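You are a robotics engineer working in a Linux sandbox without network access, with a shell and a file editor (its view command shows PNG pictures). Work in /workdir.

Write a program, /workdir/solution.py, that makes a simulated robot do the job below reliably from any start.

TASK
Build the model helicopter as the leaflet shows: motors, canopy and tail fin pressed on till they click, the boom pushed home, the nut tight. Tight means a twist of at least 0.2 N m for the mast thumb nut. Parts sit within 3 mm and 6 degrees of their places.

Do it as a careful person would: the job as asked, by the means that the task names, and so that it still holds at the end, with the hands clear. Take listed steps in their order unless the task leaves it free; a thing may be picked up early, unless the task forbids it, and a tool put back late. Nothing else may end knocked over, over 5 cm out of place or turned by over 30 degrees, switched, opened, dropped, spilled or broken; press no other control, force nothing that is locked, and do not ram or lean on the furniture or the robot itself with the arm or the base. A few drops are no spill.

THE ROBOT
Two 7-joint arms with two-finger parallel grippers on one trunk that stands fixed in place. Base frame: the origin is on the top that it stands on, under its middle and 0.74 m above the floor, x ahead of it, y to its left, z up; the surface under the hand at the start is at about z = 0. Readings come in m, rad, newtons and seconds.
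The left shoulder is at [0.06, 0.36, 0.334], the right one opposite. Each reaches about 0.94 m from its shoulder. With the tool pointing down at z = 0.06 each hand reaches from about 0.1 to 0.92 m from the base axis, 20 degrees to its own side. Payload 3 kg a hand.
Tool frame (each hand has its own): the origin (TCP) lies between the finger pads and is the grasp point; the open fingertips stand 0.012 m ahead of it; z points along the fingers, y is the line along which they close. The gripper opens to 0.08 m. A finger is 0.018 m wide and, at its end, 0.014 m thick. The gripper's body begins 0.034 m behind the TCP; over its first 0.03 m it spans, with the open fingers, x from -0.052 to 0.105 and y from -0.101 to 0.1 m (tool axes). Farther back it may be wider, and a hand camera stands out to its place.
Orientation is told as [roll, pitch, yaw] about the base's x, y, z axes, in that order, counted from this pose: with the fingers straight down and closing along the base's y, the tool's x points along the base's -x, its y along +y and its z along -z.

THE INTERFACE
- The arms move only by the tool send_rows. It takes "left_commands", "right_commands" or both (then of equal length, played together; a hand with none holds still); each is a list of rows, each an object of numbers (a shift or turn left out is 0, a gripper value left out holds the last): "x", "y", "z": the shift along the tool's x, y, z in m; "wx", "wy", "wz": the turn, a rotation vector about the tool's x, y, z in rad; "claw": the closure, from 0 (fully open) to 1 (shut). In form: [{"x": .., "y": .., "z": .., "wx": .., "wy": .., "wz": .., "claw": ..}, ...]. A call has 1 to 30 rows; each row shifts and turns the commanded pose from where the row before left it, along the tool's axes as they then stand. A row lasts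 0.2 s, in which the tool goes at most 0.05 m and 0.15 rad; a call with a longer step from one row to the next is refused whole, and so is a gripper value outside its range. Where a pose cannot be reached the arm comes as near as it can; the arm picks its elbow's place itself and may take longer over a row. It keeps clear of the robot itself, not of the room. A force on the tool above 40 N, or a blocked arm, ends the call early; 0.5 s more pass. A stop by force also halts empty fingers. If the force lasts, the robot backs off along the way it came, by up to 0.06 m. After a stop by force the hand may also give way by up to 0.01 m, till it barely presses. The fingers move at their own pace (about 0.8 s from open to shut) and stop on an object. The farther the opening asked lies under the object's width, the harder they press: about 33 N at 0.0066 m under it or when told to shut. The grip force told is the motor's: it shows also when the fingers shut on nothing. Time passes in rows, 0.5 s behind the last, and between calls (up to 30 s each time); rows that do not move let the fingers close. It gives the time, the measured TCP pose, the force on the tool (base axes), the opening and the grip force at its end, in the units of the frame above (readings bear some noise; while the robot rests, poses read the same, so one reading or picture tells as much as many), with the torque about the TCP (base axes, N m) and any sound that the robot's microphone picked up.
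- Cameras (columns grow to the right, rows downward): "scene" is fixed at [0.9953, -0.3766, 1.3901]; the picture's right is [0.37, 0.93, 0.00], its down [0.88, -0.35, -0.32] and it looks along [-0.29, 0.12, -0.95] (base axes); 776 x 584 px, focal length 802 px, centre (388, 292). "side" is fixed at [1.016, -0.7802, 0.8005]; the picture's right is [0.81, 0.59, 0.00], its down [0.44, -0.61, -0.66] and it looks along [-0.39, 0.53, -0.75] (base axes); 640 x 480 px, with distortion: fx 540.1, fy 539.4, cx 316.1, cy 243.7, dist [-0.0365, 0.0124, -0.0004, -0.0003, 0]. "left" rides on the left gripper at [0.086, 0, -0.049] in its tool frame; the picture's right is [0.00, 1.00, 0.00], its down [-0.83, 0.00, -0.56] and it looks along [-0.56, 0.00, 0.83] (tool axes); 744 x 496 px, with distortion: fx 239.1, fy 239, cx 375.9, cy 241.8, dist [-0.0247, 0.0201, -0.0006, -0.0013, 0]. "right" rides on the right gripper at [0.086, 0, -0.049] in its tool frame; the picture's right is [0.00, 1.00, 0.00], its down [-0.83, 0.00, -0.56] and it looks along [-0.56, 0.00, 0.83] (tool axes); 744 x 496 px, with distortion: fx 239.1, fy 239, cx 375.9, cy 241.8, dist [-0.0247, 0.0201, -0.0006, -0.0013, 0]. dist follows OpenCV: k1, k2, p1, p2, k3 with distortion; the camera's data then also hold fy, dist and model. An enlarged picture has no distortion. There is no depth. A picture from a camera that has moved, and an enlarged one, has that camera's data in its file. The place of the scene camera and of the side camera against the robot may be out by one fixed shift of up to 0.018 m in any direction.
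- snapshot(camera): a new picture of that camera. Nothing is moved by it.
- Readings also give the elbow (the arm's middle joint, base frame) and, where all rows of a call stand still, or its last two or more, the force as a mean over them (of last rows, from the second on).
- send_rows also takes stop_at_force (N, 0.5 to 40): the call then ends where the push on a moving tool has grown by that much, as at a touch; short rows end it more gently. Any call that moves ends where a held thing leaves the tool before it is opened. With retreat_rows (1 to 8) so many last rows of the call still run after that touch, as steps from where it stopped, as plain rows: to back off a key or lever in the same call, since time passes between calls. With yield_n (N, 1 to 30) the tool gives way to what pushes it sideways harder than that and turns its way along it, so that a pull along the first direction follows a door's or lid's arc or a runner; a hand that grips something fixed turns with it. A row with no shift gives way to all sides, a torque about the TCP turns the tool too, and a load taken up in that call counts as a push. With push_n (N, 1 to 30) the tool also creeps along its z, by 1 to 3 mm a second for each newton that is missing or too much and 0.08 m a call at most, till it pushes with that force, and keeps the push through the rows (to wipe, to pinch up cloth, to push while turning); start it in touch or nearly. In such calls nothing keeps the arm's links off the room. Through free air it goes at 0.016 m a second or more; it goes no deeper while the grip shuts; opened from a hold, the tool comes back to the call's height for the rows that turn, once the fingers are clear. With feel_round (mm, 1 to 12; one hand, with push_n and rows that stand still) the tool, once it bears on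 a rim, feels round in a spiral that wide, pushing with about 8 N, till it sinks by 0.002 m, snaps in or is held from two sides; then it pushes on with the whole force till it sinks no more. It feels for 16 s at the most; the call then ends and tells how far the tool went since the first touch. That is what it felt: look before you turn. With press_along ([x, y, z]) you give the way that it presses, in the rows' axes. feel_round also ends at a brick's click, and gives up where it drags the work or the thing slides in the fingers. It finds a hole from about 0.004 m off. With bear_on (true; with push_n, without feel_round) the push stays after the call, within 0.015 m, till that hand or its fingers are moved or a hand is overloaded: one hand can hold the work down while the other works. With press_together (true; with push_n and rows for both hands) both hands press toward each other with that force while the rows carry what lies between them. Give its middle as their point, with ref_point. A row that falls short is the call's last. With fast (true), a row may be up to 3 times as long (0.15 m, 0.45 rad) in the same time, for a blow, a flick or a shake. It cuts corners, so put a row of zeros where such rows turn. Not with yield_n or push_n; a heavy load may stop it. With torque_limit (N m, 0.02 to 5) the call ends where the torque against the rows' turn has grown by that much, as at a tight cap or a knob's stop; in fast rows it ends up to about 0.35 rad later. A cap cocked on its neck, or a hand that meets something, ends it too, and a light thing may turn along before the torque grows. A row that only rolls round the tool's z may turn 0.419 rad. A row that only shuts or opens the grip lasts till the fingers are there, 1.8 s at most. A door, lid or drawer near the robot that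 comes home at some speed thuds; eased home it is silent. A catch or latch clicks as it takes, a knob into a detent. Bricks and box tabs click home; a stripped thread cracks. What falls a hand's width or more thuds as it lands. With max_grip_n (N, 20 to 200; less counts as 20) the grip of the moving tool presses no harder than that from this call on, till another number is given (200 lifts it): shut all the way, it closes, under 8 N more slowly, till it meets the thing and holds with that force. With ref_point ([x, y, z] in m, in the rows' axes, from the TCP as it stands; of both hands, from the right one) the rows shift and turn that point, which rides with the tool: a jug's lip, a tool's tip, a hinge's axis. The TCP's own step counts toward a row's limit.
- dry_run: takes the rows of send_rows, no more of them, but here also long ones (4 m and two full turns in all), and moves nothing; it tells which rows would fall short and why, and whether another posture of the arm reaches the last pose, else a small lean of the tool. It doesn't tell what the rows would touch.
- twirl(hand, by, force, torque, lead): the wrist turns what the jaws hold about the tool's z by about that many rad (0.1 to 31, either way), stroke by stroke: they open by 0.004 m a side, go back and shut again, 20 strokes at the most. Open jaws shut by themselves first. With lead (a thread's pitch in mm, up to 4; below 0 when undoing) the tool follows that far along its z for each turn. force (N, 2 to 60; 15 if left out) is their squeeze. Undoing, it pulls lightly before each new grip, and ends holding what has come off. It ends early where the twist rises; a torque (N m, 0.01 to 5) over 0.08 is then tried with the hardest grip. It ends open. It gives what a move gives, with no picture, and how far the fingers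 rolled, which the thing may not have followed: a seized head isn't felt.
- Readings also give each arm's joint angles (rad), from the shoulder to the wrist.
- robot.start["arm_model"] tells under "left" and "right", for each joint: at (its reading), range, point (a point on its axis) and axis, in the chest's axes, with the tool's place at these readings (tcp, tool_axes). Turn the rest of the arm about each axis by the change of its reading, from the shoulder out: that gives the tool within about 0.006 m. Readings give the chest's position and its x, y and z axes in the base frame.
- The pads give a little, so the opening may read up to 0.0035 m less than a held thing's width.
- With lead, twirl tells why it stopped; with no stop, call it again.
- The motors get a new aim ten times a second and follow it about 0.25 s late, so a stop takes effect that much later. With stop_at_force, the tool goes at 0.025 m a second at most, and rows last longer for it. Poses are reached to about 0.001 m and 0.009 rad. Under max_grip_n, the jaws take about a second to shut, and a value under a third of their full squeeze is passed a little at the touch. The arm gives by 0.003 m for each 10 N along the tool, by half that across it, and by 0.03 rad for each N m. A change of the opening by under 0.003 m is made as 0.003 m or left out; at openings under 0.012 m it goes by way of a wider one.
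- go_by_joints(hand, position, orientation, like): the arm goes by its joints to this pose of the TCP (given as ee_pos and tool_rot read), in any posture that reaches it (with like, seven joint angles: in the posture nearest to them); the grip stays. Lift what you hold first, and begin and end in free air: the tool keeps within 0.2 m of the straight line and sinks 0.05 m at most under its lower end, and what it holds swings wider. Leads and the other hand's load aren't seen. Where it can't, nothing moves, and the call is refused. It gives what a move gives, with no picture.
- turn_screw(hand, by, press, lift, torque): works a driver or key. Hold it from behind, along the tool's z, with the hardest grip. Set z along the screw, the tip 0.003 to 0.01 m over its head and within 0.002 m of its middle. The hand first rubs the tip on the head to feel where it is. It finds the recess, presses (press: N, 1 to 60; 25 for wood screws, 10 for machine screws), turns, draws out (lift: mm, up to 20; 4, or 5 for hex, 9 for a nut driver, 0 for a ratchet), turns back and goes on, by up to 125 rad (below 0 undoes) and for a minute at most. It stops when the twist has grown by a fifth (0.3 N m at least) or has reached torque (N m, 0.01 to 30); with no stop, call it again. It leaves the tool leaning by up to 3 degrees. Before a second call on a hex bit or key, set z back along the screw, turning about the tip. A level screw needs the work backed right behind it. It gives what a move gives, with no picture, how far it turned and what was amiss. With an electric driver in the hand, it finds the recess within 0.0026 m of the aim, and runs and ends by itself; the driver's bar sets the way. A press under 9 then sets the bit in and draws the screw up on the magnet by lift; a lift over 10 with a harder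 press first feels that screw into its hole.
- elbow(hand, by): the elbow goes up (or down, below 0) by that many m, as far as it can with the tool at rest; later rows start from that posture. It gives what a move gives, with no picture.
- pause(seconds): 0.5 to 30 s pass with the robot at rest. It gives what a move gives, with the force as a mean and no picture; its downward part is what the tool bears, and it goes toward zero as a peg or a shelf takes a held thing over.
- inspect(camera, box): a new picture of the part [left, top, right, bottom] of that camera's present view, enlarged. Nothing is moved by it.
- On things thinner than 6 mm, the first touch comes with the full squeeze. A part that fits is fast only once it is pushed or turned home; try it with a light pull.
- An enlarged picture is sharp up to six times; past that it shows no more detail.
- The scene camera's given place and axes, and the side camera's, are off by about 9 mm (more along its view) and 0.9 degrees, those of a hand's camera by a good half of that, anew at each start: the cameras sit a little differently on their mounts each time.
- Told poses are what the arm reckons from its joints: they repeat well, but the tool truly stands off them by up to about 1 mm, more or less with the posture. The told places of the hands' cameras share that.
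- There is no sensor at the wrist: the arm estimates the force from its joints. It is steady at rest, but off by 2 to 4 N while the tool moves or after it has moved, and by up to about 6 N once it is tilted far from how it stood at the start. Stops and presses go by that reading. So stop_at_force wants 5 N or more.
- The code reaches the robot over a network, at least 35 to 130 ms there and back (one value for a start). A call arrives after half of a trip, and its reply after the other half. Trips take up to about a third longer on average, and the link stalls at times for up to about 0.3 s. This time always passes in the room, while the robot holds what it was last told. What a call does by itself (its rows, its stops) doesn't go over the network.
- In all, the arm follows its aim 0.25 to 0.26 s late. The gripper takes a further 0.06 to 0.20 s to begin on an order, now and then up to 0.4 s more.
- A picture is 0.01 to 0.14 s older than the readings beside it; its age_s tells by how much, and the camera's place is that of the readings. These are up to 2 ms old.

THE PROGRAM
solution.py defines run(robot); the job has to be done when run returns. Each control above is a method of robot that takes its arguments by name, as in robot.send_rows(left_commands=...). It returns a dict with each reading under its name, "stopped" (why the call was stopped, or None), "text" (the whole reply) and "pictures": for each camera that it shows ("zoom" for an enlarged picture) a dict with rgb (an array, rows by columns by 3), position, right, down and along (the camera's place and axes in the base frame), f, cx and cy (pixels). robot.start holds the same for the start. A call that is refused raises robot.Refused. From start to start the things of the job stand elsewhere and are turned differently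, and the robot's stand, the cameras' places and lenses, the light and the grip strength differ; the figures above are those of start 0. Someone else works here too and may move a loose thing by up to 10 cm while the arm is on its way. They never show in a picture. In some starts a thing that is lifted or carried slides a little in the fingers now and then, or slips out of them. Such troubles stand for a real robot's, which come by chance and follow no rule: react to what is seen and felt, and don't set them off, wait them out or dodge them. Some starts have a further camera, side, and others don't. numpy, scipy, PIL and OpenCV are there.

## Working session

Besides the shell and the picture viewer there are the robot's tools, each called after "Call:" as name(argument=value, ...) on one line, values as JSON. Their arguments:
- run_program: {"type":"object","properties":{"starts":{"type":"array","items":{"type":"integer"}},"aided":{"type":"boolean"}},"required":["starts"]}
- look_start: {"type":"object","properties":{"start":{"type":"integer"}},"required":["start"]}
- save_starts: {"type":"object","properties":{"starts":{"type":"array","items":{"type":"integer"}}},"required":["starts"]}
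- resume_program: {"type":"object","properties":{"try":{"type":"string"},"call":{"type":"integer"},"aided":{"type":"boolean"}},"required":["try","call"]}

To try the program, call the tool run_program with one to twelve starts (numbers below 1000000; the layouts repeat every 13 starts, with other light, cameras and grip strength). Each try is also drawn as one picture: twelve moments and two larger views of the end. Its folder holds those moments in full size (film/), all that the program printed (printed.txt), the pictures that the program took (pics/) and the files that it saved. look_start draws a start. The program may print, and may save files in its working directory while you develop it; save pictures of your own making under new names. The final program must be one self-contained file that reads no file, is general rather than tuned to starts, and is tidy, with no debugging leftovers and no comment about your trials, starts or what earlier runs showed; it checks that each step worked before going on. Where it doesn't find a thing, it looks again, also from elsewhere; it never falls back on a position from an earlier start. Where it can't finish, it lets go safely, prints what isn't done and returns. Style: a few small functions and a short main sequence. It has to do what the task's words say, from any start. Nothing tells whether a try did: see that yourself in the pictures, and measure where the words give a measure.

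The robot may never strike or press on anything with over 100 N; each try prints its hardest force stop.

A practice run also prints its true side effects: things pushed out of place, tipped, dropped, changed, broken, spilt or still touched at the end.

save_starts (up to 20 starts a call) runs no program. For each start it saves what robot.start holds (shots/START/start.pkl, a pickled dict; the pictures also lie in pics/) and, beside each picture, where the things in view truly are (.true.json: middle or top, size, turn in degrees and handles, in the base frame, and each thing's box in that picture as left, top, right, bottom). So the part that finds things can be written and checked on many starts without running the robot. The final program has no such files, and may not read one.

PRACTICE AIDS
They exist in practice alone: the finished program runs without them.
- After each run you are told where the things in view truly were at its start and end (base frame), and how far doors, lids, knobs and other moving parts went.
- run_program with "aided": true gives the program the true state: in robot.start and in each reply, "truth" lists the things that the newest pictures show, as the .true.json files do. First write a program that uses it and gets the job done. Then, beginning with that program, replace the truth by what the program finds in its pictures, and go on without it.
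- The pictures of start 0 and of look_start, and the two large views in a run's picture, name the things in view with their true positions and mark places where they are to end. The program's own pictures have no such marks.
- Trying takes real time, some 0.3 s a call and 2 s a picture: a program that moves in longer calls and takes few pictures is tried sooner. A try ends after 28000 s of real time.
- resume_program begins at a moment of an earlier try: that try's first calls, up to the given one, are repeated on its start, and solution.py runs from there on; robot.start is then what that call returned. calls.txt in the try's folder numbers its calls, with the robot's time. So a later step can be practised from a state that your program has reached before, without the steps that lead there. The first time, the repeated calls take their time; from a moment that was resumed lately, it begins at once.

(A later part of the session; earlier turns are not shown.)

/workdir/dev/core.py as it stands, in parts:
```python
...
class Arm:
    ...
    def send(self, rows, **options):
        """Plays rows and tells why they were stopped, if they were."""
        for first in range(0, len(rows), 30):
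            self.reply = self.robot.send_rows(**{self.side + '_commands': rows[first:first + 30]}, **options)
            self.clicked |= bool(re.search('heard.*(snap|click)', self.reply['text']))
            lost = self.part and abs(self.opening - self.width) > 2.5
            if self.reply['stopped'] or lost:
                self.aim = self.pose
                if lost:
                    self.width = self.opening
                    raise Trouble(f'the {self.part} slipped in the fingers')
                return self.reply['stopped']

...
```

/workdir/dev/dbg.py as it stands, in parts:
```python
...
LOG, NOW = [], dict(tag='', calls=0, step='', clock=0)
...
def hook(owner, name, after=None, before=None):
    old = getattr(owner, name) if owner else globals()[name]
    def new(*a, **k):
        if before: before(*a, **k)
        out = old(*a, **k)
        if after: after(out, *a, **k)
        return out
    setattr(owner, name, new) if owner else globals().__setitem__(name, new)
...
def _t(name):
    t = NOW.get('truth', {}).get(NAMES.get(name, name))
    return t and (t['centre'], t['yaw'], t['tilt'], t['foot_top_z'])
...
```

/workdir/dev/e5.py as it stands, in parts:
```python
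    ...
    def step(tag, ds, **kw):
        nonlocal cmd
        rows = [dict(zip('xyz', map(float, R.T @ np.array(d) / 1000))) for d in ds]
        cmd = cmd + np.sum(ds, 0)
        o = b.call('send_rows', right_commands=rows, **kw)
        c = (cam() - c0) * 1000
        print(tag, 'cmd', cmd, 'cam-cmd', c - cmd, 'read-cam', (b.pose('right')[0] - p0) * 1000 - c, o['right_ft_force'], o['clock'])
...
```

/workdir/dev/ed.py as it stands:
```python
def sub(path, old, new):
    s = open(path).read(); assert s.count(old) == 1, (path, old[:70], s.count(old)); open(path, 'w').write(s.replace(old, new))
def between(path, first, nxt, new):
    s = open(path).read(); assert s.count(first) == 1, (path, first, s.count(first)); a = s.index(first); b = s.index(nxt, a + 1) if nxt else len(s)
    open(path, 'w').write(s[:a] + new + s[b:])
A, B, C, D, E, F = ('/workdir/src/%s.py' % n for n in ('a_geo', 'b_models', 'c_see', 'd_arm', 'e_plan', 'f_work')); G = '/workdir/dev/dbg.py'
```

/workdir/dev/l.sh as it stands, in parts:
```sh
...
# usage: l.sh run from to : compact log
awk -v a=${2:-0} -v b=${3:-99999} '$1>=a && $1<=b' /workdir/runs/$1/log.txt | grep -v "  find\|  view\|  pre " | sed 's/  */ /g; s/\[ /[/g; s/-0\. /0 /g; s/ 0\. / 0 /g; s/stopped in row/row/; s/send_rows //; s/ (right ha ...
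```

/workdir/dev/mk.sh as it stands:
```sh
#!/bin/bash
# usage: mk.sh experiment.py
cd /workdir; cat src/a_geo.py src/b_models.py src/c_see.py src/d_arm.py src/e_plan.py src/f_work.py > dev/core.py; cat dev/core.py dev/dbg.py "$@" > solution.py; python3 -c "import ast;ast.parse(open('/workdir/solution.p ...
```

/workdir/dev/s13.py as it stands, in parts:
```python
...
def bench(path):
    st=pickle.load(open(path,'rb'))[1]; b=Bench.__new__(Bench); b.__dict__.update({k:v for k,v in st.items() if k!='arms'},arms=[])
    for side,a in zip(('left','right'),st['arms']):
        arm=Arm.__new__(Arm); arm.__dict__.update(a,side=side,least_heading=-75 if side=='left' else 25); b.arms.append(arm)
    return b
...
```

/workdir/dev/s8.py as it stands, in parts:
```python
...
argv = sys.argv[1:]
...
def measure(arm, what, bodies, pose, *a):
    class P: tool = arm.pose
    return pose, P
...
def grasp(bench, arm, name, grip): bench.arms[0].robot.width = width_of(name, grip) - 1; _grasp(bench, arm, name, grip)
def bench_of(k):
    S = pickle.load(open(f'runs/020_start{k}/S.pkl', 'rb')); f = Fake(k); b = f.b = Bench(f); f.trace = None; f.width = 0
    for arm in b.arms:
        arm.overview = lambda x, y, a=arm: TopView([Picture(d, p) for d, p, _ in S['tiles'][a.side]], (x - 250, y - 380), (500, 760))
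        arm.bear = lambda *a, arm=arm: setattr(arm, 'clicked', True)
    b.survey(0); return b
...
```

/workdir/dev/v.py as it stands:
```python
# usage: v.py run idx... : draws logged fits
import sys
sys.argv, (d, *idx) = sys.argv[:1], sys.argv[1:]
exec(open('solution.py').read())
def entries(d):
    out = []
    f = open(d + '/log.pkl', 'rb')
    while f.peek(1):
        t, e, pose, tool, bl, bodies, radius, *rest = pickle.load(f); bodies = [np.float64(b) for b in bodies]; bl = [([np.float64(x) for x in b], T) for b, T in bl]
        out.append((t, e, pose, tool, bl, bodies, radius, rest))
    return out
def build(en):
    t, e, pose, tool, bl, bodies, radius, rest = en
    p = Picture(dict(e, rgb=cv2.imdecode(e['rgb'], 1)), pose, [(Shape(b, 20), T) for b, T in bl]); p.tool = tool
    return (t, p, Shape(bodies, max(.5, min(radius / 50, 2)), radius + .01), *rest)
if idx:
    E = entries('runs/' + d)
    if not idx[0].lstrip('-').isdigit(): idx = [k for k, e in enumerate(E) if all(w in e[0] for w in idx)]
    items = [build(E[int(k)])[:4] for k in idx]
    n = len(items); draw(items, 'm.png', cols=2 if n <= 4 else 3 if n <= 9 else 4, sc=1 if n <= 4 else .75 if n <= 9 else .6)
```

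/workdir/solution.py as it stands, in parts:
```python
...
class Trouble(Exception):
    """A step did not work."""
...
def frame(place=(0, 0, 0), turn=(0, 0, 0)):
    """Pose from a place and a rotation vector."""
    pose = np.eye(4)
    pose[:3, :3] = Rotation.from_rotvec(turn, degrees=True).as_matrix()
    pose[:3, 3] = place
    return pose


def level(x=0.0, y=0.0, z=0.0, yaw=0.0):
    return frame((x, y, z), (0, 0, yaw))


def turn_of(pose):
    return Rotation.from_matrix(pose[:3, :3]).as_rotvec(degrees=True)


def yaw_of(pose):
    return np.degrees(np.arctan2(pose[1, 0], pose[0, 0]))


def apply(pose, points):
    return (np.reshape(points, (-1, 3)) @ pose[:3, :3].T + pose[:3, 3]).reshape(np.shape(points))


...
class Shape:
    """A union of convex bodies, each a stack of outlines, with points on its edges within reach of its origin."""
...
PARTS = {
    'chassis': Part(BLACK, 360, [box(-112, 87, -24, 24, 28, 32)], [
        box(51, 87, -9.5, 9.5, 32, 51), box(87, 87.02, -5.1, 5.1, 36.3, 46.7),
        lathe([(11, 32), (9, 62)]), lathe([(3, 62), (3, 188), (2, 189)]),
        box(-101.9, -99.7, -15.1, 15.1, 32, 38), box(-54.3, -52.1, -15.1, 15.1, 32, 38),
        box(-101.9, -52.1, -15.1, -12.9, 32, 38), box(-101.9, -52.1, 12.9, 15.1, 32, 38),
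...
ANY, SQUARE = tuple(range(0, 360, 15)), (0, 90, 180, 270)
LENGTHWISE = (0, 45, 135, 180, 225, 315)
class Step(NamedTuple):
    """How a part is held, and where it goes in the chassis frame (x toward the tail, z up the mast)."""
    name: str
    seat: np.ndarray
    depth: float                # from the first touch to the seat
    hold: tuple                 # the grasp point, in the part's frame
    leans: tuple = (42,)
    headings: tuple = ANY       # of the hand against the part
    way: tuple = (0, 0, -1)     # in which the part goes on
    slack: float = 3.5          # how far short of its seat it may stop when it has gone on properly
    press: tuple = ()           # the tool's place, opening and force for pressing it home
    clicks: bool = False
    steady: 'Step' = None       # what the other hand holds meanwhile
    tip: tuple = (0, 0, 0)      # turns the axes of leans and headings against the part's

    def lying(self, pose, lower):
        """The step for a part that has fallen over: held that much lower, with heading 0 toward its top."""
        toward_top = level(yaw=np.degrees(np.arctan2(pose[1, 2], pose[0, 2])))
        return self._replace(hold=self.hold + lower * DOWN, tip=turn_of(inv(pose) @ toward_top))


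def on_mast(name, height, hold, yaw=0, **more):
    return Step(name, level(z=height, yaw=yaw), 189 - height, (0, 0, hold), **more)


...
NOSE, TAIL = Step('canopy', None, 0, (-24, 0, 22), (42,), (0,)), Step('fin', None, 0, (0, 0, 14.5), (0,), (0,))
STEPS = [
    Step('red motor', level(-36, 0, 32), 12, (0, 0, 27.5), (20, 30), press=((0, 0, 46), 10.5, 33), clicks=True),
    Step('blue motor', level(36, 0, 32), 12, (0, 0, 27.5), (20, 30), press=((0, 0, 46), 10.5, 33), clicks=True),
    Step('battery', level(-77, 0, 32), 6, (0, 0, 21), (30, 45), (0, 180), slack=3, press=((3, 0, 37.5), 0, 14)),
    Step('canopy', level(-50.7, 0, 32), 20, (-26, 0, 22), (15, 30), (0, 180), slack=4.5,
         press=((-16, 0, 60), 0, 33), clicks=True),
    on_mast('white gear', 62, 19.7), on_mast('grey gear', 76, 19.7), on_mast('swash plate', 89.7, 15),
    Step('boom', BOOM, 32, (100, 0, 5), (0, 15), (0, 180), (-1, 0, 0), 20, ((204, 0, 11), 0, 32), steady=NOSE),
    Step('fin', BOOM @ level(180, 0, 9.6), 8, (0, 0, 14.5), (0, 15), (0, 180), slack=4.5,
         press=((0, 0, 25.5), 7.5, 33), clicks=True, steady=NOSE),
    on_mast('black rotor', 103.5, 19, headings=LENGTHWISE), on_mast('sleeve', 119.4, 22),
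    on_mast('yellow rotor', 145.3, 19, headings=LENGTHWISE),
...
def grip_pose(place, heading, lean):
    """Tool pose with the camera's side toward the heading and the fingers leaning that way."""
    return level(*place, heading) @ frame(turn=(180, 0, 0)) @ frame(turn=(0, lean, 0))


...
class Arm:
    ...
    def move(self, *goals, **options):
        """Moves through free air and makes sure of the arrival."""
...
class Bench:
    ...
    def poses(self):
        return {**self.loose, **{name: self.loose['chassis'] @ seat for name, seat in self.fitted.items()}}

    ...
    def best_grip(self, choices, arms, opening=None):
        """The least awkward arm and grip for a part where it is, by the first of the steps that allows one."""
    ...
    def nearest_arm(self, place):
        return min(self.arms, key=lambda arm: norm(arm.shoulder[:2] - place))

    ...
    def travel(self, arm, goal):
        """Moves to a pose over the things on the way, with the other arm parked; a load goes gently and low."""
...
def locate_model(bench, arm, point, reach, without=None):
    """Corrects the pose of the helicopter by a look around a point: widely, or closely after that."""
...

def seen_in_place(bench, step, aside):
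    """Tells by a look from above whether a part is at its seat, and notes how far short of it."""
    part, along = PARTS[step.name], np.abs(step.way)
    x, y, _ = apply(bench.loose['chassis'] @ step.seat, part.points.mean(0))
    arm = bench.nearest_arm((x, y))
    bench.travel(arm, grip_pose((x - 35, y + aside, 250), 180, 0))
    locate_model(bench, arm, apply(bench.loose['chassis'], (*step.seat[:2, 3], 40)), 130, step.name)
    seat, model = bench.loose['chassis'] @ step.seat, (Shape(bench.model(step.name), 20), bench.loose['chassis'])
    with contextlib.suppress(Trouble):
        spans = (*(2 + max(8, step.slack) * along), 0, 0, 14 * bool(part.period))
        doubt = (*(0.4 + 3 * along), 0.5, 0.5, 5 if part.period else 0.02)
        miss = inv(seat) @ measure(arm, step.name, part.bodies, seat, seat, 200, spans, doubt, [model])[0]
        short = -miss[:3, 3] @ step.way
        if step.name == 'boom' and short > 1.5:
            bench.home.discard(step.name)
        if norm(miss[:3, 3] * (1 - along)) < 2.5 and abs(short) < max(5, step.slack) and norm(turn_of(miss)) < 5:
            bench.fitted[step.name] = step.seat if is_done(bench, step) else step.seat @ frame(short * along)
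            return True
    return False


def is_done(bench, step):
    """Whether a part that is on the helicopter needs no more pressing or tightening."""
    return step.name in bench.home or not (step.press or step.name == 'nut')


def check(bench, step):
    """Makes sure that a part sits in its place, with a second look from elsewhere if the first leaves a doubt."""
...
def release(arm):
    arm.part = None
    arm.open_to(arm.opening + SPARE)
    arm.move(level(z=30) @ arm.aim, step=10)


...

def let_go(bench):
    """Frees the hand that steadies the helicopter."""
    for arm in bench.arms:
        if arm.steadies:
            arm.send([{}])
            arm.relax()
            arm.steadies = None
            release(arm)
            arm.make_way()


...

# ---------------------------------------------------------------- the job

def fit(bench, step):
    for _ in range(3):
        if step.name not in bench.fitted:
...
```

View /workdir/m.png

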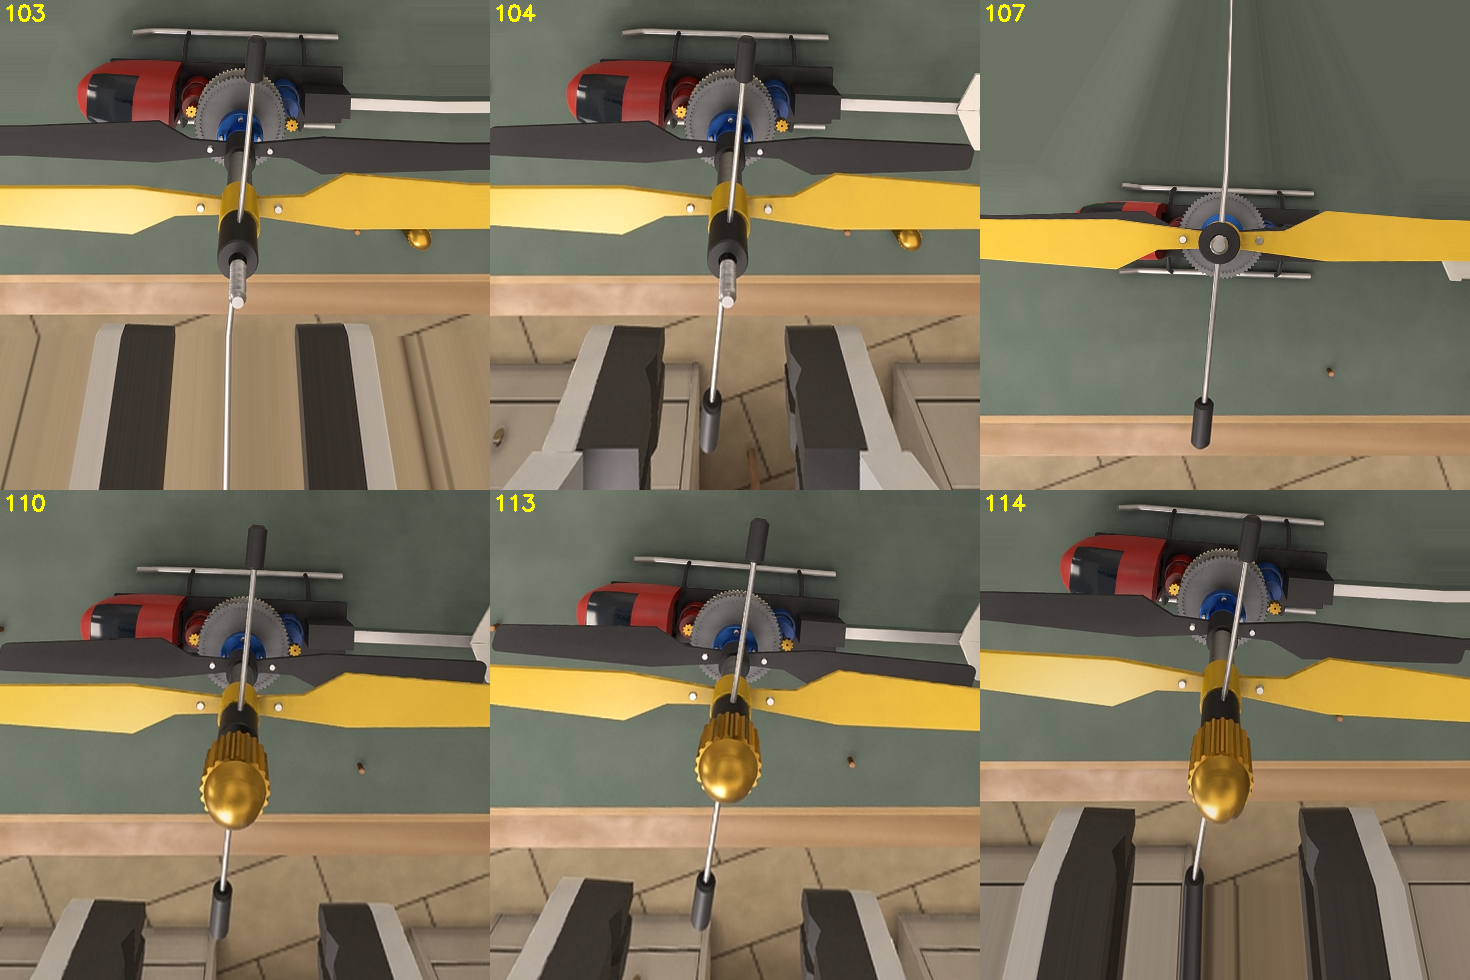

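```bash
cd /workdir; for f in runs/02[5-9]_*/log.txt runs/030_*/log.txt; do grep -q DROP $f && continue; awk -v f=$(echo $f | cut -d/ -f2) '/  held /{h=$1" "$2} /left the tool|slipped in/{print f, "held@" h, $0}' $f; done | sed 's/  */ /g; s/send_rows //; s/stopped in//' | cut -c1-170; echo; grep -h "SOUGHT" runs/02[678]_start[123][0-9]/log.txt runs/02[78]_*/log.txt runs/030_*/log.txt | sed 's/  */ /g' | cut -c1-150 | head -30
```

```text
025_start4 held@618 798s 900 1343s right {'torque_limit': 0.3} [ 550.7 -206.9 201.4] F [-0.5, -2.5, -0.5] open 0.0 [' row 30 (right hand): the held thing left the tool']
026_start18 held@571 732s 573 735s right {} [691. -70.1 153.5] F [-0.1, 1.5, 0.7] open 0.0 [' row 5 (right hand): the held thing left the tool']
026_start18 held@571 732s 573 735s TROUBLE the nut slipped in the fingers
026_start21 held@72 104s 74 111s right {} [603.4 24.9 139.2] F [0.9, 1.9, -2.0] open 0.0 ['heard: thud', ' row 23 (right hand): the held thing left the tool']
026_start21 held@72 104s 74 111s TROUBLE the blue motor slipped in the fingers
027_start200 held@562 725s 563 726s right {} [702. -40.2 53.2] F [1.0, -0.6, -1.4] open 0.0 [' row 3 (right hand): the held thing left the tool']
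027_start200 held@562 725s 563 726s TROUBLE the nut slipped in the fingers
027_start206 held@131 182s 133 185s right {} [ 523.8 -416.8 83.6] F [-0.2, -1.2, -0.9] open 0.0 [' row 5 (right hand): the held thing left the tool']
027_start206 held@131 182s 133 185s TROUBLE the battery slipped in the fingers
027_start206 held@169 231s 174 237s right {} [ 524.2 -341.8 80.1] F [0.6, -1.5, 0.4] open 0.0 [' row 5 (right hand): the held thing left the tool']
027_start206 held@169 231s 174 237s TROUBLE the battery slipped in the fingers
027_start208 held@130 170s 131 171s right {} [ 498.6 -441.3 59.6] F [-2.9, -3.0, -3.6] open 0.0 [' row 4 (right hand): the held thing left the tool']
027_start208 held@130 170s 131 171s TROUBLE the battery slipped in the fingers
028_start308 held@74 106s 76 110s right {} [ 591.5 -213.2 133.8] F [0.5, 1.5, -1.2] open 0.0 [' row 12 (right hand): the held thing left the tool']
028_start308 held@74 106s 76 110s TROUBLE the blue motor slipped in the fingers
028_start308 held@160 206s 163 212s right {} [ 514.1 -425.3 54.8] F [-0.5, 0.7, -0.8] open 0.0065 [' row 9 (right hand): the held thing left the tool']
028_start308 held@160 206s 163 212s TROUBLE the battery slipped in the fingers
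028_start309 held@383 528s 384 529s TROUBLE the fin slipped in the fingers
028_start309 held@655 966s 658 971s left {} [582. 2.3 49. ] F [0.4, 1.3, 0.4] open 0.0 [' row 8 (left hand): the held thing left the tool']
028_start309 held@655 966s 658 971s TROUBLE the fin slipped in the fingers
029_start503 held@40 65s 43 72s right {} [ 514.1 -426.1 70.2] F [-0.7, 0.5, 0.4] open 0.0122 [' row 9 (right hand): the held thing left the tool']
029_start503 held@40 65s 43 72s TROUBLE the battery slipped in the fingers
029_start505 held@39 65s 40 66s right {} [ 443.2 -428.8 59.5] F [1.3, -0.3, -2.1] open 0.0198 [' row 4 (right hand): the held thing left the tool']
029_start505 held@39 65s 40 66s TROUBLE the battery slipped in the fingers
030_start608 held@76 108s 78 115s TROUBLE the blue motor slipped in the fingers
030_start608 held@172 248s 175 254s right {} [ 509.1 -425.1 59.7] F [-0.9, -3.2, -1.2] open 0.0 [' row 6 (right hand): the held thing left the tool']
030_start608 held@172 248s 175 254s TROUBLE the battery slipped in the fingers

 209 263s SOUGHT canopy [ 627.21 -329.57 30.3 ] tilt 0.0 low 9.0 TRUTH ([0.629, -0.329, 0.031], 93.0, 0, [0.009, 0.052])
 598 755s SOUGHT nut [676.45 -51.21 18.95] tilt 0.0 low 9.0 TRUTH ([0.676, -0.052, 0.019], 102.0, 0, [0.009, 0.029])
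 99 131s SOUGHT blue motor [614.19 18.62 38.37] tilt 0.7 low 14.3 TRUTH ([0.615, 0.019, 0.039], -135.0, 0, [0.015, 0.063])
 588 748s SOUGHT nut [702. -39.98 18.95] tilt 0.0 low 9.0 TRUTH ([0.705, -0.041, 0.019], 89.0, 0, [0.009, 0.029])
 159 206s SOUGHT battery [ 523.27 -433.86 19.03] tilt 0.0 low 9.0 TRUTH ([0.524, -0.434, 0.019], 56.0, 0, [0.009, 0.029])
 199 257s SOUGHT battery [ 524.33 -352.52 55.93] tilt 12.2 low 41.6 TRUTH ([0.525, -0.353, 0.056], 89.0, 13, [0.041, 0.07])
 156 189s SOUGHT battery [ 497.8 -440.45 19.03] tilt 0.0 low 9.0 TRUTH ([0.5, -0.44, 0.019], 46.0, 0, [0.009, 0.029])
 496 610s SOUGHT black rotor [ 504.98 -262.78 121.78] tilt 0.5 low 113.2 TRUTH ([0.506, -0.263, 0.121], -95.0, 0, [0.113, 0.129])
 105 134s SOUGHT blue motor [ 603.51 -224.59 33. ] tilt 0.0 low 9.0 TRUTH ([0.604, -0.225, 0.033], 152.0, 0, [0.009, 0.057])
 192 233s SOUGHT battery [ 514.48 -426.92 19.03] tilt 0.0 low 9.0 TRUTH ([0.515, -0.427, 0.019], 50.0, 0, [0.009, 0.029])
 418 556s SOUGHT fin [499.13 88. 16.96] tilt 75.6 low 9.5 TRUTH ([0.5, 0.088, 0.016], 136.0, 73, [-0.003, 0.035])
 467 636s SOUGHT fin [487.6 48.51 16.22] tilt 75.6 low 8.9 TRUTH ([0.489, 0.049, 0.016], -176.0, 73, [-0.003, 0.035])
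 512 711s SOUGHT fin [487.46 48.14 18.3 ] tilt 74.4 low 11.4 TRUTH ([0.488, 0.048, 0.016], -175.0, 73, [-0.003, 0.035])
 559 784s SOUGHT fin [489.24 47.71 16.47] tilt 76.8 low 8.6 TRUTH ([0.49, 0.048, 0.016], -173.0, 73, [-0.003, 0.035])
 605 859s SOUGHT fin [490.28 77.76 22. ] tilt 90.0 low 9.0 TRUTH ([0.489, 0.077, 0.016], -170.0, 73, [-0.003, 0.035])
 644 922s SOUGHT fin [486.34 82.96 16. ] tilt 90.0 low 9.0 TRUTH ([0.487, 0.084, 0.014], -92.0, 90, [0.004, 0.024])
 687 993s SOUGHT fin [532.87 22.36 16. ] tilt 90.0 low 9.0 TRUTH ([0.535, 0.023, 0.014], -92.0, 90, [0.004, 0.024])
 114 158s SOUGHT blue motor [479.97 -41.5 33. ] tilt 0.0 low 9.0 TRUTH ([0.481, -0.042, 0.033], 107.0, 0, [0.009, 0.057])
 204 278s SOUGHT battery [ 474.4 -421.06 19.03] tilt 0.0 low 9.0 TRUTH ([0.476, -0.422, 0.019], 92.0, 0, [0.009, 0.029])
```

```bash
cd /workdir; for r in runs/028_* runs/030_*; do echo -n "${r: -3} "; for p in "swash plate" "black rotor" "yellow rotor" "balance bar"; do grep "fit.*seen_in_place.* $p" $r/log.txt | tail -1 | sed 's/.*sh \([0-9.]*\) d \[/\1 /; s/\].*//' | awk '{printf "  sh %s yaw %5.1f", $1, $7}'; done; echo; done; python3 dev/v.py 030_start605 swash
```

```text
300   sh 0.72 yaw  -0.5  sh 0.72 yaw  -0.2  sh 0.58 yaw  -0.2  sh 0.82 yaw  -0.0
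301   sh 0.78 yaw  -0.1  sh 0.69 yaw  -0.0  sh 0.48 yaw   0.8  sh 0.74 yaw  -0.3
302   sh 0.76 yaw   0.6  sh 0.71 yaw   0.2  sh 0.55 yaw   0.0  sh 0.70 yaw   0.6
303   sh 0.77 yaw   1.6  sh 0.68 yaw   0.5  sh 0.56 yaw   0.1  sh 0.78 yaw  -0.3
304   sh 0.80 yaw  -0.3  sh 0.70 yaw   0.1  sh 0.53 yaw   0.5  sh 0.75 yaw  -0.7
305   sh 0.77 yaw   0.8  sh 0.71 yaw  -0.2  sh 0.56 yaw  -0.2  sh 0.79 yaw   0.1
306   sh 0.74 yaw   1.1  sh 0.69 yaw   0.0  sh 0.58 yaw   0.3  sh 0.87 yaw   0.3
307   sh 0.73 yaw  -0.4  sh 0.65 yaw   0.2  sh 0.53 yaw   0.4  sh 0.72 yaw   0.4
308   sh 0.72 yaw   0.7  sh 0.63 yaw   0.2  sh 0.55 yaw   0.1  sh 0.74 yaw  -0.0
309   sh 0.71 yaw   2.1
600   sh 0.69 yaw   2.1  sh 0.61 yaw   0.6  sh 0.52 yaw   0.6  sh 0.69 yaw   0.6
601   sh 0.74 yaw   0.4  sh 0.68 yaw   0.3  sh 0.56 yaw   0.2  sh 0.84 yaw  -0.0
602   sh 0.77 yaw   1.6  sh 0.68 yaw  -0.5  sh 0.55 yaw   1.4  sh 0.76 yaw  -0.2
603   sh 0.80 yaw   0.7  sh 0.70 yaw   0.0  sh 0.54 yaw   0.7  sh 0.78 yaw  -0.2
604   sh 0.76 yaw   0.5  sh 0.71 yaw  -0.4  sh 0.56 yaw  -0.6  sh 0.73 yaw  -0.5
605   sh 0.75 yaw   3.0  sh 0.70 yaw   0.6  sh 0.55 yaw  -0.2  sh 0.75 yaw  -0.2
606   sh 0.79 yaw   0.4  sh 0.71 yaw   0.2  sh 0.53 yaw   1.0  sh 0.74 yaw   0.4
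607   sh 0.78 yaw   0.2  sh 0.67 yaw   0.1  sh 0.55 yaw  -0.1  sh 0.77 yaw   0.1
608   sh 0.69 yaw  -1.1  sh 0.63 yaw   0.6  sh 0.49 yaw   0.1  sh 0.75 yaw   0.6
609   sh 0.71 yaw   0.7  sh 0.61 yaw   0.0  sh 0.53 yaw   0.1  sh 0.76 yaw  -1.0Traceback (most recent call last):
  File "/workdir/dev/v.py", line 17, in <module>
    E = entries('runs/' + d)
  File "/workdir/dev/v.py", line 9, in entries
    t, e, pose, tool, bl, bodies, radius, *rest = pickle.load(f); bodies = [np.float64(b) for b in bodies]; bl = [([np.float64(x) for x in b], T) for b, T in bl]
                                                  ^^^^^^
NameError: name 'pickle' is not defined. Did you forget to import 'pickle'?
```

```bash
cd /workdir; cp solution.py old/solution_031.py
python3 - <<'E'
exec(open('/workdir/dev/ed.py').read())
sub(B, """    tip: tuple = (0, 0, 0)      # turns the axes of leans and headings against the part's

""", """    covers: 'Step' = None       # what has to be set square before this part hides it
    tip: tuple = (0, 0, 0)      # turns the axes of leans and headings against the part's

    @property
    def spins(self):
        \"\"\"Whether the part is free to turn on the mast, and is not round.\"\"\"
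        return bool(PARTS[self.name].period) and not self.seat[:2, 3].any()

""")
sub(B, "STEPS = [\n", "SWASH = on_mast('swash plate', 89.7, 15)\nSTEPS = [\n")
sub(B, " on_mast('swash plate', 89.7, 15),\n", " SWASH,\n")
sub(B, "103.5, 19, headings=LENGTHWISE)", "103.5, 19, headings=LENGTHWISE, covers=SWASH)")
between(F, "def seen_in_place(", "def is_done(", '''def seen_in_place(bench, step, aside):
    """Tells by a look from above whether a part is at its seat, and notes how far short of it and how far askew."""
    part, along = PARTS[step.name], np.abs(step.way)
    x, y, _ = apply(bench.loose['chassis'] @ step.seat, part.points.mean(0))
    arm = bench.nearest_arm((x, y))
    bench.travel(arm, grip_pose((x - 35, y + aside, 250), 180, 0))
    locate_model(bench, arm, apply(bench.loose['chassis'], (*step.seat[:2, 3], 40)), 130, step.name)
    seat, model = bench.loose['chassis'] @ step.seat, (Shape(bench.model(step.name), 20), bench.loose['chassis'])
    with contextlib.suppress(Trouble):
        spans = (*(2 + max(8, step.slack) * along), 0, 0, max(14 * bool(part.period), part.radius / 4 * step.spins))
        doubt = (*(0.4 + 3 * along), 0.5, 0.5, 5 if part.period else 0.02)
        miss = inv(seat) @ measure(arm, step.name, part.bodies, seat, seat, 200, spans, doubt, [model])[0]
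        short, askew = -miss[:3, 3] @ step.way, turn_of(miss) * (0, 0, step.spins)
        if step.name == 'boom' and short > 1.5:
            bench.home.discard(step.name)
        if norm(miss[:3, 3] * (1 - along)) < 2.5 and abs(short) < max(5, step.slack) and norm(turn_of(miss) - askew) < 5:
            bench.fitted[step.name] = step.seat @ frame(short * along * (not is_done(bench, step)), askew)
            return True
    return False


''')
sub(F, """# ---------------------------------------------------------------- the job

def fit(bench, step):
""", '''def square_up(bench, step):
    """Turns a part that was seen askew on the mast, lifted just clear of the one below, till it is seen square."""
    for allowed in (2.5, 3.5, 4.5):
        if abs(yaw_of(inv(step.seat) @ bench.fitted[step.name])) < allowed:
            return
        arm, grip = bench.best_grip([step], bench.arms)
        grasp(bench, arm, step.name, grip)
        bench.fitted[step.name] = step.seat
        arm.move(level(z=1.5) @ arm.aim, level(z=1.5) @ bench.poses()[step.name] @ grip)
        release(arm)
        if not seen_in_place(bench, step, 0):
            break
    raise Trouble(f'the {step.name} does not sit square')


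# ---------------------------------------------------------------- the job

def fit(bench, step):
    if step.covers and step.name not in bench.fitted and seen_in_place(bench, step.covers, 0):
        square_up(bench, step.covers)
''')
sub(F, """    let_go(bench)
    check(bench, step)
""", """    let_go(bench)
    check(bench, step)
    square_up(bench, step)
""")
E
cat > dev/z2.py <<'E'

import os
K = int(os.getcwd().split('start')[-1].split('_')[0].split('/')[0]) if 'start' in os.getcwd() else 0
RNG = np.random.default_rng(K)
_insert = insert
def insert(bench, arm, step, seat):
    if step.spins and step.name != 'swash plate':
        off = RNG.choice((-1, 1)) * RNG.uniform(3.5, 13); say('ASKEW', step.name, '%.1f' % off); seat = seat @ level(yaw=off)
    return _insert(bench, arm, step, seat)
_persist = persist
def persist(b, step):
    if step.name == 'boom':
        off = RNG.choice((-1, 1)) * RNG.uniform(5, 35); say('ASKEW swash %.1f' % off)
        arm, grip = b.best_grip([SWASH], b.arms); grasp(b, arm, SWASH.name, grip)
        arm.move(level(z=1.5) @ arm.aim, level(z=1.5) @ b.poses()[SWASH.name] @ level(yaw=off) @ grip); release(arm)
    _persist(b, step)
hook(None, 'square_up', lambda o, b, s: s.spins and say('  SQUARE', s.name, '%.1f' % yaw_of(inv(s.seat) @ b.fitted[s.name]), [(_t(n) or (0, 0))[1] for n in ('chassis', 'swash plate', 'black rotor', 'yellow rotor', 'balance bar')]))
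E
dev/mk.sh dev/z2.py; export OMP_NUM_THREADS=1 OPENBLAS_NUM_THREADS=1
cat > dev/s14.py <<'E'
import sys; sys.argv=['x',sys.argv[1]]
src=open('dev/s8.py').read().split("if __name__ == '__main__':")[0]; exec(src)
say = lambda *a: a[0].startswith(('  grip', 'TROUBLE', 'ASKEW')) and print(*a)
b = bench_of(argv[0]); NOW['calls']='x'
for st in STEPS:
    fit(b, st)
    if st.spins:
        for off in (-12, 30 if st is SWASH else 7):
            b.fitted[st.name] = st.seat @ level(yaw=off); b.arms[0].robot.rows=0; square_up(b, st); print('   ', st.name, off, b.arms[0].robot.rows)
E
(python3 dev/s14.py 0 > /tmp/o0.txt 2>&1 &  python3 dev/s8.py 3 6 battery > /tmp/o3.txt 2>&1; wait); cat /tmp/o0.txt | cut -c1-150; grep -h "battery \[" /tmp/o3.txt; tail -2 /tmp/o3.txt; rm -f state_*.pkl
```

```text
  grip battery right head 184 lean 20
  grip battery right head 90 lean 35
  grip swash plate right head 123 lean 42
    swash plate -12 44
  grip swash plate right head 120 lean 42
    swash plate 30 53
  grip canopy right head 90 lean 42
  grip boom left head 90 lean 1
  grip canopy right head 90 lean 42
ASKEW black rotor 6.1
  grip black rotor right head 123 lean 42
    black rotor -12 45
  grip black rotor right head 142 lean 42
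    black rotor 7 42
ASKEW yellow rotor 3.9
  grip yellow rotor right head 123 lean 42
    yellow rotor -12 43
  grip yellow rotor right head 142 lean 42
    yellow rotor 7 40
ASKEW balance bar -11.2
  grip balance bar right head 168 lean 42
    balance bar -12 36
  grip balance bar right head 142 lean 42
    balance bar 7 40
  grip fin left head 90 lean 1
  grip nut right head 180 lean 0
battery ['x:no grip gets t', 'x:no grip gets t', 'x:no grip gets t', 'x:no grip gets t', 'x:no grip gets t', 'x:no grip gets t']
  grip fin left head 90 lean 1
  grip nut right head 180 lean 0
```

Call:
run_program(starts=[400,401,402,405,406,411], aided=true)

```text
start 400: the program ran to its end; ended at 1134 s after 716 calls; force stops 0; side effects: none; picture: runs/032_start400/film.png
truly, at the start (base frame, m): helicopter chassis middle [0.51, -0.261, 0.104], turned 90.0 degrees; flight battery middle [0.43, -0.415, 0.019], turned 94.0 degrees; white main gear middle [0.455, 0.152, 0.016], turned 90.0 degrees; grey main gear middle [0.558, 0.152, 0.016], turned 90.0 degrees; swash plate middle [0.65, -0.21, 0.016], turned 90.0 degrees; mast sleeve middle [0.65, -0.15, 0.022], turned 90.0 degrees; black rotor middle [0.54, -0.608, 0.017], turned -180.0 degrees; yellow rotor middle [0.54, -0.548, 0.017], turned -180.0 degrees; balance bar middle [0.52, -0.492, 0.016], turned 90.0 degrees; tail boom middle [0.655, 0.075, 0.03], turned 90.0 degrees; red motor middle [0.65, -0.33, 0.026], turned 90.0 degrees; blue motor middle [0.65, -0.275, 0.033], turned 90.0 degrees; helicopter canopy middle [0.64, -0.418, 0.031], turned 90.0 degrees; mast thumb nut middle [0.65, -0.095, 0.019], turned 90.0 degrees; tail fin middle [0.575, 0.061, 0.03], turned 90.0 degrees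; helicopter leaflet middle [0.239, -0.271, 0.133], turned 96.0 degrees
truly, at the end (base frame, m): helicopter chassis middle [0.499, -0.264, 0.104], turned 87.0 degrees; flight battery middle [0.496, -0.33, 0.051], turned 87.0 degrees; white main gear middle [0.5, -0.254, 0.078], turned 87.0 degrees; grey main gear middle [0.5, -0.254, 0.092], turned 132.0 degrees; swash plate middle [0.5, -0.254, 0.105], turned 90.0 degrees; mast sleeve middle [0.5, -0.254, 0.141], turned 87.0 degrees; black rotor middle [0.5, -0.254, 0.12], turned -93.0 degrees; yellow rotor middle [0.5, -0.254, 0.162], turned 87.0 degrees; balance bar middle [0.5, -0.254, 0.177], turned 87.0 degrees; tail boom middle [0.508, -0.103, 0.053], turned 88.0 degrees; red motor middle [0.498, -0.289, 0.059], turned 41.0 degrees; blue motor middle [0.502, -0.217, 0.065], turned -139.0 degrees; helicopter canopy middle [0.494, -0.346, 0.063], turned 86.0 degrees; mast thumb nut middle [0.5, -0.253, 0.196], turned 91.0 degrees; tail fin middle [0.512, -0.012, 0.074], turned 88.0 degrees
 716 1134s END real 3252 s cpu 137 s mem 261

start 401: the program ran to its end; ended at 1060 s after 696 calls; force stops 0; side effects: none; picture: runs/032_start401/film.png
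truly, at the start (base frame, m): helicopter chassis middle [0.526, -0.276, 0.104], turned 90.0 degrees; flight battery middle [0.445, -0.429, 0.019], turned 94.0 degrees; white main gear middle [0.474, 0.138, 0.016], turned 90.0 degrees; grey main gear middle [0.577, 0.137, 0.016], turned 90.0 degrees; swash plate middle [0.666, -0.226, 0.016], turned 90.0 degrees; mast sleeve middle [0.667, -0.166, 0.022], turned 90.0 degrees; black rotor middle [0.553, -0.623, 0.017], turned 180.0 degrees; yellow rotor middle [0.554, -0.563, 0.017], turned 180.0 degrees; balance bar middle [0.534, -0.507, 0.016], turned 90.0 degrees; tail boom middle [0.674, 0.059, 0.03], turned 90.0 degrees; red motor middle [0.665, -0.346, 0.026], turned 90.0 degrees; blue motor middle [0.666, -0.291, 0.033], turned 90.0 degrees; helicopter canopy middle [0.655, -0.434, 0.031], turned 90.0 degrees; mast thumb nut middle [0.667, -0.111, 0.019], turned 90.0 degrees; tail fin middle [0.593, 0.046, 0.03], turned 90.0 degrees; helicopter leaflet middle [0.228, -0.293, 0.133], turned 92.0 degrees
truly, at the end (base frame, m): helicopter chassis middle [0.512, -0.279, 0.104], turned 86.0 degrees; flight battery middle [0.507, -0.346, 0.051], turned 86.0 degrees; white main gear middle [0.512, -0.269, 0.078], turned 85.0 degrees; grey main gear middle [0.512, -0.268, 0.092], turned 130.0 degrees; swash plate middle [0.512, -0.269, 0.105], turned 84.0 degrees; mast sleeve middle [0.512, -0.269, 0.141], turned 86.0 degrees; black rotor middle [0.512, -0.269, 0.12], turned -94.0 degrees; yellow rotor middle [0.512, -0.269, 0.162], turned -94.0 degrees; balance bar middle [0.512, -0.269, 0.177], turned 86.0 degrees; tail boom middle [0.522, -0.118, 0.053], turned 87.0 degrees; red motor middle [0.51, -0.304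, 0.059], turned 35.0 degrees; blue motor middle [0.515, -0.233, 0.065], turned -139.0 degrees; helicopter canopy middle [0.505, -0.361, 0.063], turned 86.0 degrees; mast thumb nut middle [0.512, -0.268, 0.196], turned 92.0 degrees; tail fin middle [0.527, -0.027, 0.074], turned 87.0 degrees; helicopter leaflet middle [0.228, -0.293, 0.133], turned 92.0 degrees
 696 1060s END real 3047 s cpu 141 s mem 261

start 402: the program ran to its end; ended at 1182 s after 793 calls; force stops 0; side effects: none; picture: runs/032_start402/film.png
truly, at the start (base frame, m): helicopter chassis middle [0.513, -0.267, 0.104], turned 91.0 degrees; flight battery middle [0.435, -0.422, 0.019], turned 95.0 degrees; white main gear middle [0.454, 0.146, 0.016], turned 91.0 degrees; grey main gear middle [0.557, 0.146, 0.016], turned 91.0 degrees; swash plate middle [0.653, -0.215, 0.016], turned 91.0 degrees; mast sleeve middle [0.652, -0.155, 0.022], turned 91.0 degrees; black rotor middle [0.546, -0.614, 0.017], turned -179.0 degrees; yellow rotor middle [0.546, -0.554, 0.017], turned -179.0 degrees; balance bar middle [0.525, -0.498, 0.016], turned 91.0 degrees; tail boom middle [0.655, 0.07, 0.03], turned 91.0 degrees; red motor middle [0.654, -0.335, 0.026], turned 91.0 degrees; blue motor middle [0.653, -0.28, 0.033], turned 91.0 degrees; helicopter canopy middle [0.645, -0.423, 0.031], turned 91.0 degrees; mast thumb nut middle [0.652, -0.1, 0.019], turned 91.0 degrees; tail fin middle [0.575, 0.056, 0.03], turned 91.0 degrees; helicopter leaflet middle [0.247, -0.292, 0.133], turned 86.0 degrees
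truly, at the end (base frame, m): helicopter chassis middle [0.503, -0.268, 0.104], turned 88.0 degrees; flight battery middle [0.501, -0.333, 0.051], turned 88.0 degrees; white main gear middle [0.504, -0.257, 0.078], turned 43.0 degrees; grey main gear middle [0.504, -0.257, 0.092], turned -43.0 degrees; swash plate middle [0.504, -0.257, 0.105], turned 92.0 degrees; mast sleeve middle [0.504, -0.257, 0.141], turned 90.0 degrees; black rotor middle [0.504, -0.257, 0.12], turned -93.0 degrees; yellow rotor middle [0.504, -0.257, 0.162], turned 88.0 degrees; balance bar middle [0.504, -0.257, 0.177], turned 88.0 degrees; tail boom middle [0.508, -0.106, 0.053], turned 89.0 degrees; red motor middle [0.502, -0.293, 0.059], turned 43.0 degrees; blue motor middle [0.505, -0.221, 0.065], turned -136.0 degrees; helicopter canopy middle [0.5, -0.35, 0.063], turned 88.0 degrees; mast thumb nut middle [0.503, -0.257, 0.196], turned 97.0 degrees; tail fin middle [0.51, -0.014, 0.074], turned 89.0 degrees; helicopter leaflet middle [0.247, -0.292, 0.133], turned 86.0 degrees
 216  272s TROUBLE the white gear is not where it was
 271  359s TROUBLE the grey gear slipped in the fingers
 793 1182s END real 3032 s cpu 171 s mem 592

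start 405: the program ran to its end; ended at 1116 s after 737 calls; force stops 0; side effects: none; picture: runs/032_start405/film.png
truly, at the start (base frame, m): helicopter chassis middle [0.565, -0.214, 0.104], turned 91.0 degrees; flight battery middle [0.487, -0.368, 0.019], turned 95.0 degrees; white main gear middle [0.506, 0.199, 0.016], turned 91.0 degrees; grey main gear middle [0.609, 0.2, 0.016], turned 91.0 degrees; swash plate middle [0.705, -0.161, 0.016], turned 91.0 degrees; mast sleeve middle [0.704, -0.101, 0.022], turned 91.0 degrees; black rotor middle [0.599, -0.56, 0.017], turned -179.0 degrees; yellow rotor middle [0.599, -0.5, 0.017], turned -179.0 degrees; balance bar middle [0.578, -0.444, 0.016], turned 91.0 degrees; tail boom middle [0.707, 0.124, 0.03], turned 91.0 degrees; red motor middle [0.706, -0.281, 0.026], turned 91.0 degrees; blue motor middle [0.706, -0.226, 0.033], turned 91.0 degrees; helicopter canopy middle [0.697, -0.369, 0.031], turned 91.0 degrees; mast thumb nut middle [0.704, -0.046, 0.019], turned 91.0 degrees; tail fin middle [0.627, 0.109, 0.03], turned 91.0 degrees; helicopter leaflet middle [0.309, -0.269, 0.133], turned 90.0 degrees
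truly, at the end (base frame, m): helicopter chassis middle [0.561, -0.216, 0.104], turned 87.0 degrees; flight battery middle [0.558, -0.282, 0.051], turned 88.0 degrees; white main gear middle [0.562, -0.205, 0.078], turned 88.0 degrees; grey main gear middle [0.561, -0.205, 0.092], turned 134.0 degrees; swash plate middle [0.561, -0.205, 0.105], turned 89.0 degrees; mast sleeve middle [0.561, -0.205, 0.141], turned 88.0 degrees; black rotor middle [0.562, -0.205, 0.12], turned -92.0 degrees; yellow rotor middle [0.561, -0.205, 0.162], turned -92.0 degrees; balance bar middle [0.561, -0.205, 0.177], turned 88.0 degrees; tail boom middle [0.567, -0.055, 0.053], turned 88.0 degrees; red motor middle [0.56, -0.241, 0.059], turned 133.0 degrees; blue motor middle [0.563, -0.169, 0.065], turned -137.0 degrees; helicopter canopy middle [0.557, -0.298, 0.063], turned 88.0 degrees; mast thumb nut middle [0.561, -0.205, 0.196], turned 50.0 degrees; tail fin middle [0.57, 0.037, 0.074], turned 88.0 degrees; helicopter leaflet middle [0.309, -0.269, 0.133], turned 90.0 degrees
 737 1116s END real 3270 s cpu 140 s mem 261

start 406: the program ran to its end; ended at 1123 s after 723 calls; force stops 0; side effects: none; picture: runs/032_start406/film.png
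truly, at the start (base frame, m): helicopter chassis middle [0.56, -0.211, 0.104], turned 90.0 degrees; flight battery middle [0.48, -0.365, 0.019], turned 94.0 degrees; white main gear middle [0.505, 0.202, 0.016], turned 90.0 degrees; grey main gear middle [0.608, 0.202, 0.016], turned 90.0 degrees; swash plate middle [0.7, -0.16, 0.016], turned 90.0 degrees; mast sleeve middle [0.7, -0.1, 0.022], turned 90.0 degrees; black rotor middle [0.59, -0.558, 0.017], turned -180.0 degrees; yellow rotor middle [0.59, -0.498, 0.017], turned -180.0 degrees; balance bar middle [0.57, -0.442, 0.016], turned 90.0 degrees; tail boom middle [0.705, 0.125, 0.03], turned 90.0 degrees; red motor middle [0.7, -0.28, 0.026], turned 90.0 degrees; blue motor middle [0.7, -0.225, 0.033], turned 90.0 degrees; helicopter canopy middle [0.69, -0.368, 0.031], turned 90.0 degrees; mast thumb nut middle [0.7, -0.045, 0.019], turned 90.0 degrees; tail fin middle [0.625, 0.111, 0.03], turned 90.0 degrees; helicopter leaflet middle [0.264, -0.252, 0.133], turned 82.0 degrees
truly, at the end (base frame, m): helicopter chassis middle [0.555, -0.219, 0.104], turned 87.0 degrees; flight battery middle [0.552, -0.285, 0.051], turned 87.0 degrees; white main gear middle [0.555, -0.208, 0.078], turned 88.0 degrees; grey main gear middle [0.555, -0.208, 0.092], turned 87.0 degrees; swash plate middle [0.555, -0.208, 0.105], turned 88.0 degrees; mast sleeve middle [0.555, -0.208, 0.141], turned 87.0 degrees; black rotor middle [0.555, -0.208, 0.12], turned -92.0 degrees; yellow rotor middle [0.555, -0.208, 0.162], turned -93.0 degrees; balance bar middle [0.555, -0.208, 0.177], turned 87.0 degrees; tail boom middle [0.562, -0.057, 0.053], turned 88.0 degrees; red motor middle [0.554, -0.244, 0.059], turned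 133.0 degrees; blue motor middle [0.557, -0.172, 0.065], turned -137.0 degrees; helicopter canopy middle [0.551, -0.301, 0.063], turned 87.0 degrees; mast thumb nut middle [0.555, -0.208, 0.196], turned 94.0 degrees; tail fin middle [0.565, 0.034, 0.074], turned 88.0 degrees
 723 1123s END real 3333 s cpu 137 s mem 263

start 411: the program ran to its end; ended at 1247 s after 777 calls; force stops 0; side effects: none; picture: runs/032_start411/film.png
truly, at the start (base frame, m): helicopter chassis middle [0.575, -0.032, 0.104], turned 90.0 degrees; flight battery middle [0.495, -0.186, 0.019], turned 94.0 degrees; white main gear middle [0.521, 0.381, 0.016], turned 90.0 degrees; grey main gear middle [0.624, 0.381, 0.016], turned 90.0 degrees; swash plate middle [0.715, 0.019, 0.016], turned 90.0 degrees; mast sleeve middle [0.715, 0.079, 0.022], turned 90.0 degrees; black rotor middle [0.605, -0.379, 0.017], turned 180.0 degrees; yellow rotor middle [0.605, -0.319, 0.017], turned 180.0 degrees; balance bar middle [0.585, -0.263, 0.016], turned 90.0 degrees; tail boom middle [0.721, 0.304, 0.03], turned 90.0 degrees; red motor middle [0.715, -0.101, 0.026], turned 90.0 degrees; blue motor middle [0.715, -0.046, 0.033], turned 90.0 degrees; helicopter canopy middle [0.705, -0.189, 0.031], turned 90.0 degrees; mast thumb nut middle [0.716, 0.134, 0.019], turned 90.0 degrees; tail fin middle [0.641, 0.29, 0.03], turned 90.0 degrees; helicopter project board middle [0.605, 0.009, 0.011], turned 90.0 degrees
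truly, at the end (base frame, m): helicopter chassis middle [0.573, -0.039, 0.104], turned 89.0 degrees; flight battery middle [0.572, -0.105, 0.051], turned 88.0 degrees; white main gear middle [0.573, -0.028, 0.078], turned -137.0 degrees; grey main gear middle [0.573, -0.028, 0.092], turned 43.0 degrees; swash plate middle [0.573, -0.028, 0.105], turned 88.0 degrees; mast sleeve middle [0.573, -0.028, 0.141], turned 44.0 degrees; black rotor middle [0.573, -0.028, 0.12], turned -92.0 degrees; yellow rotor middle [0.573, -0.028, 0.162], turned -92.0 degrees; balance bar middle [0.573, -0.028, 0.177], turned 88.0 degrees; tail boom middle [0.576, 0.123, 0.053], turned 90.0 degrees; red motor middle [0.572, -0.064, 0.059], turned 134.0 degrees; blue motor middle [0.574, 0.008, 0.065], turned -136.0 degrees; helicopter canopy middle [0.571, -0.121, 0.063], turned 88.0 degrees; mast thumb nut middle [0.573, -0.028, 0.196], turned -40.0 degrees; tail fin middle [0.576, 0.214, 0.074], turned 89.0 degrees; cologne carton middle [0.59, -0.695, 0.012], turned 176.0 degrees
 777 1247s END real 3205 s cpu 146 s mem 266
```

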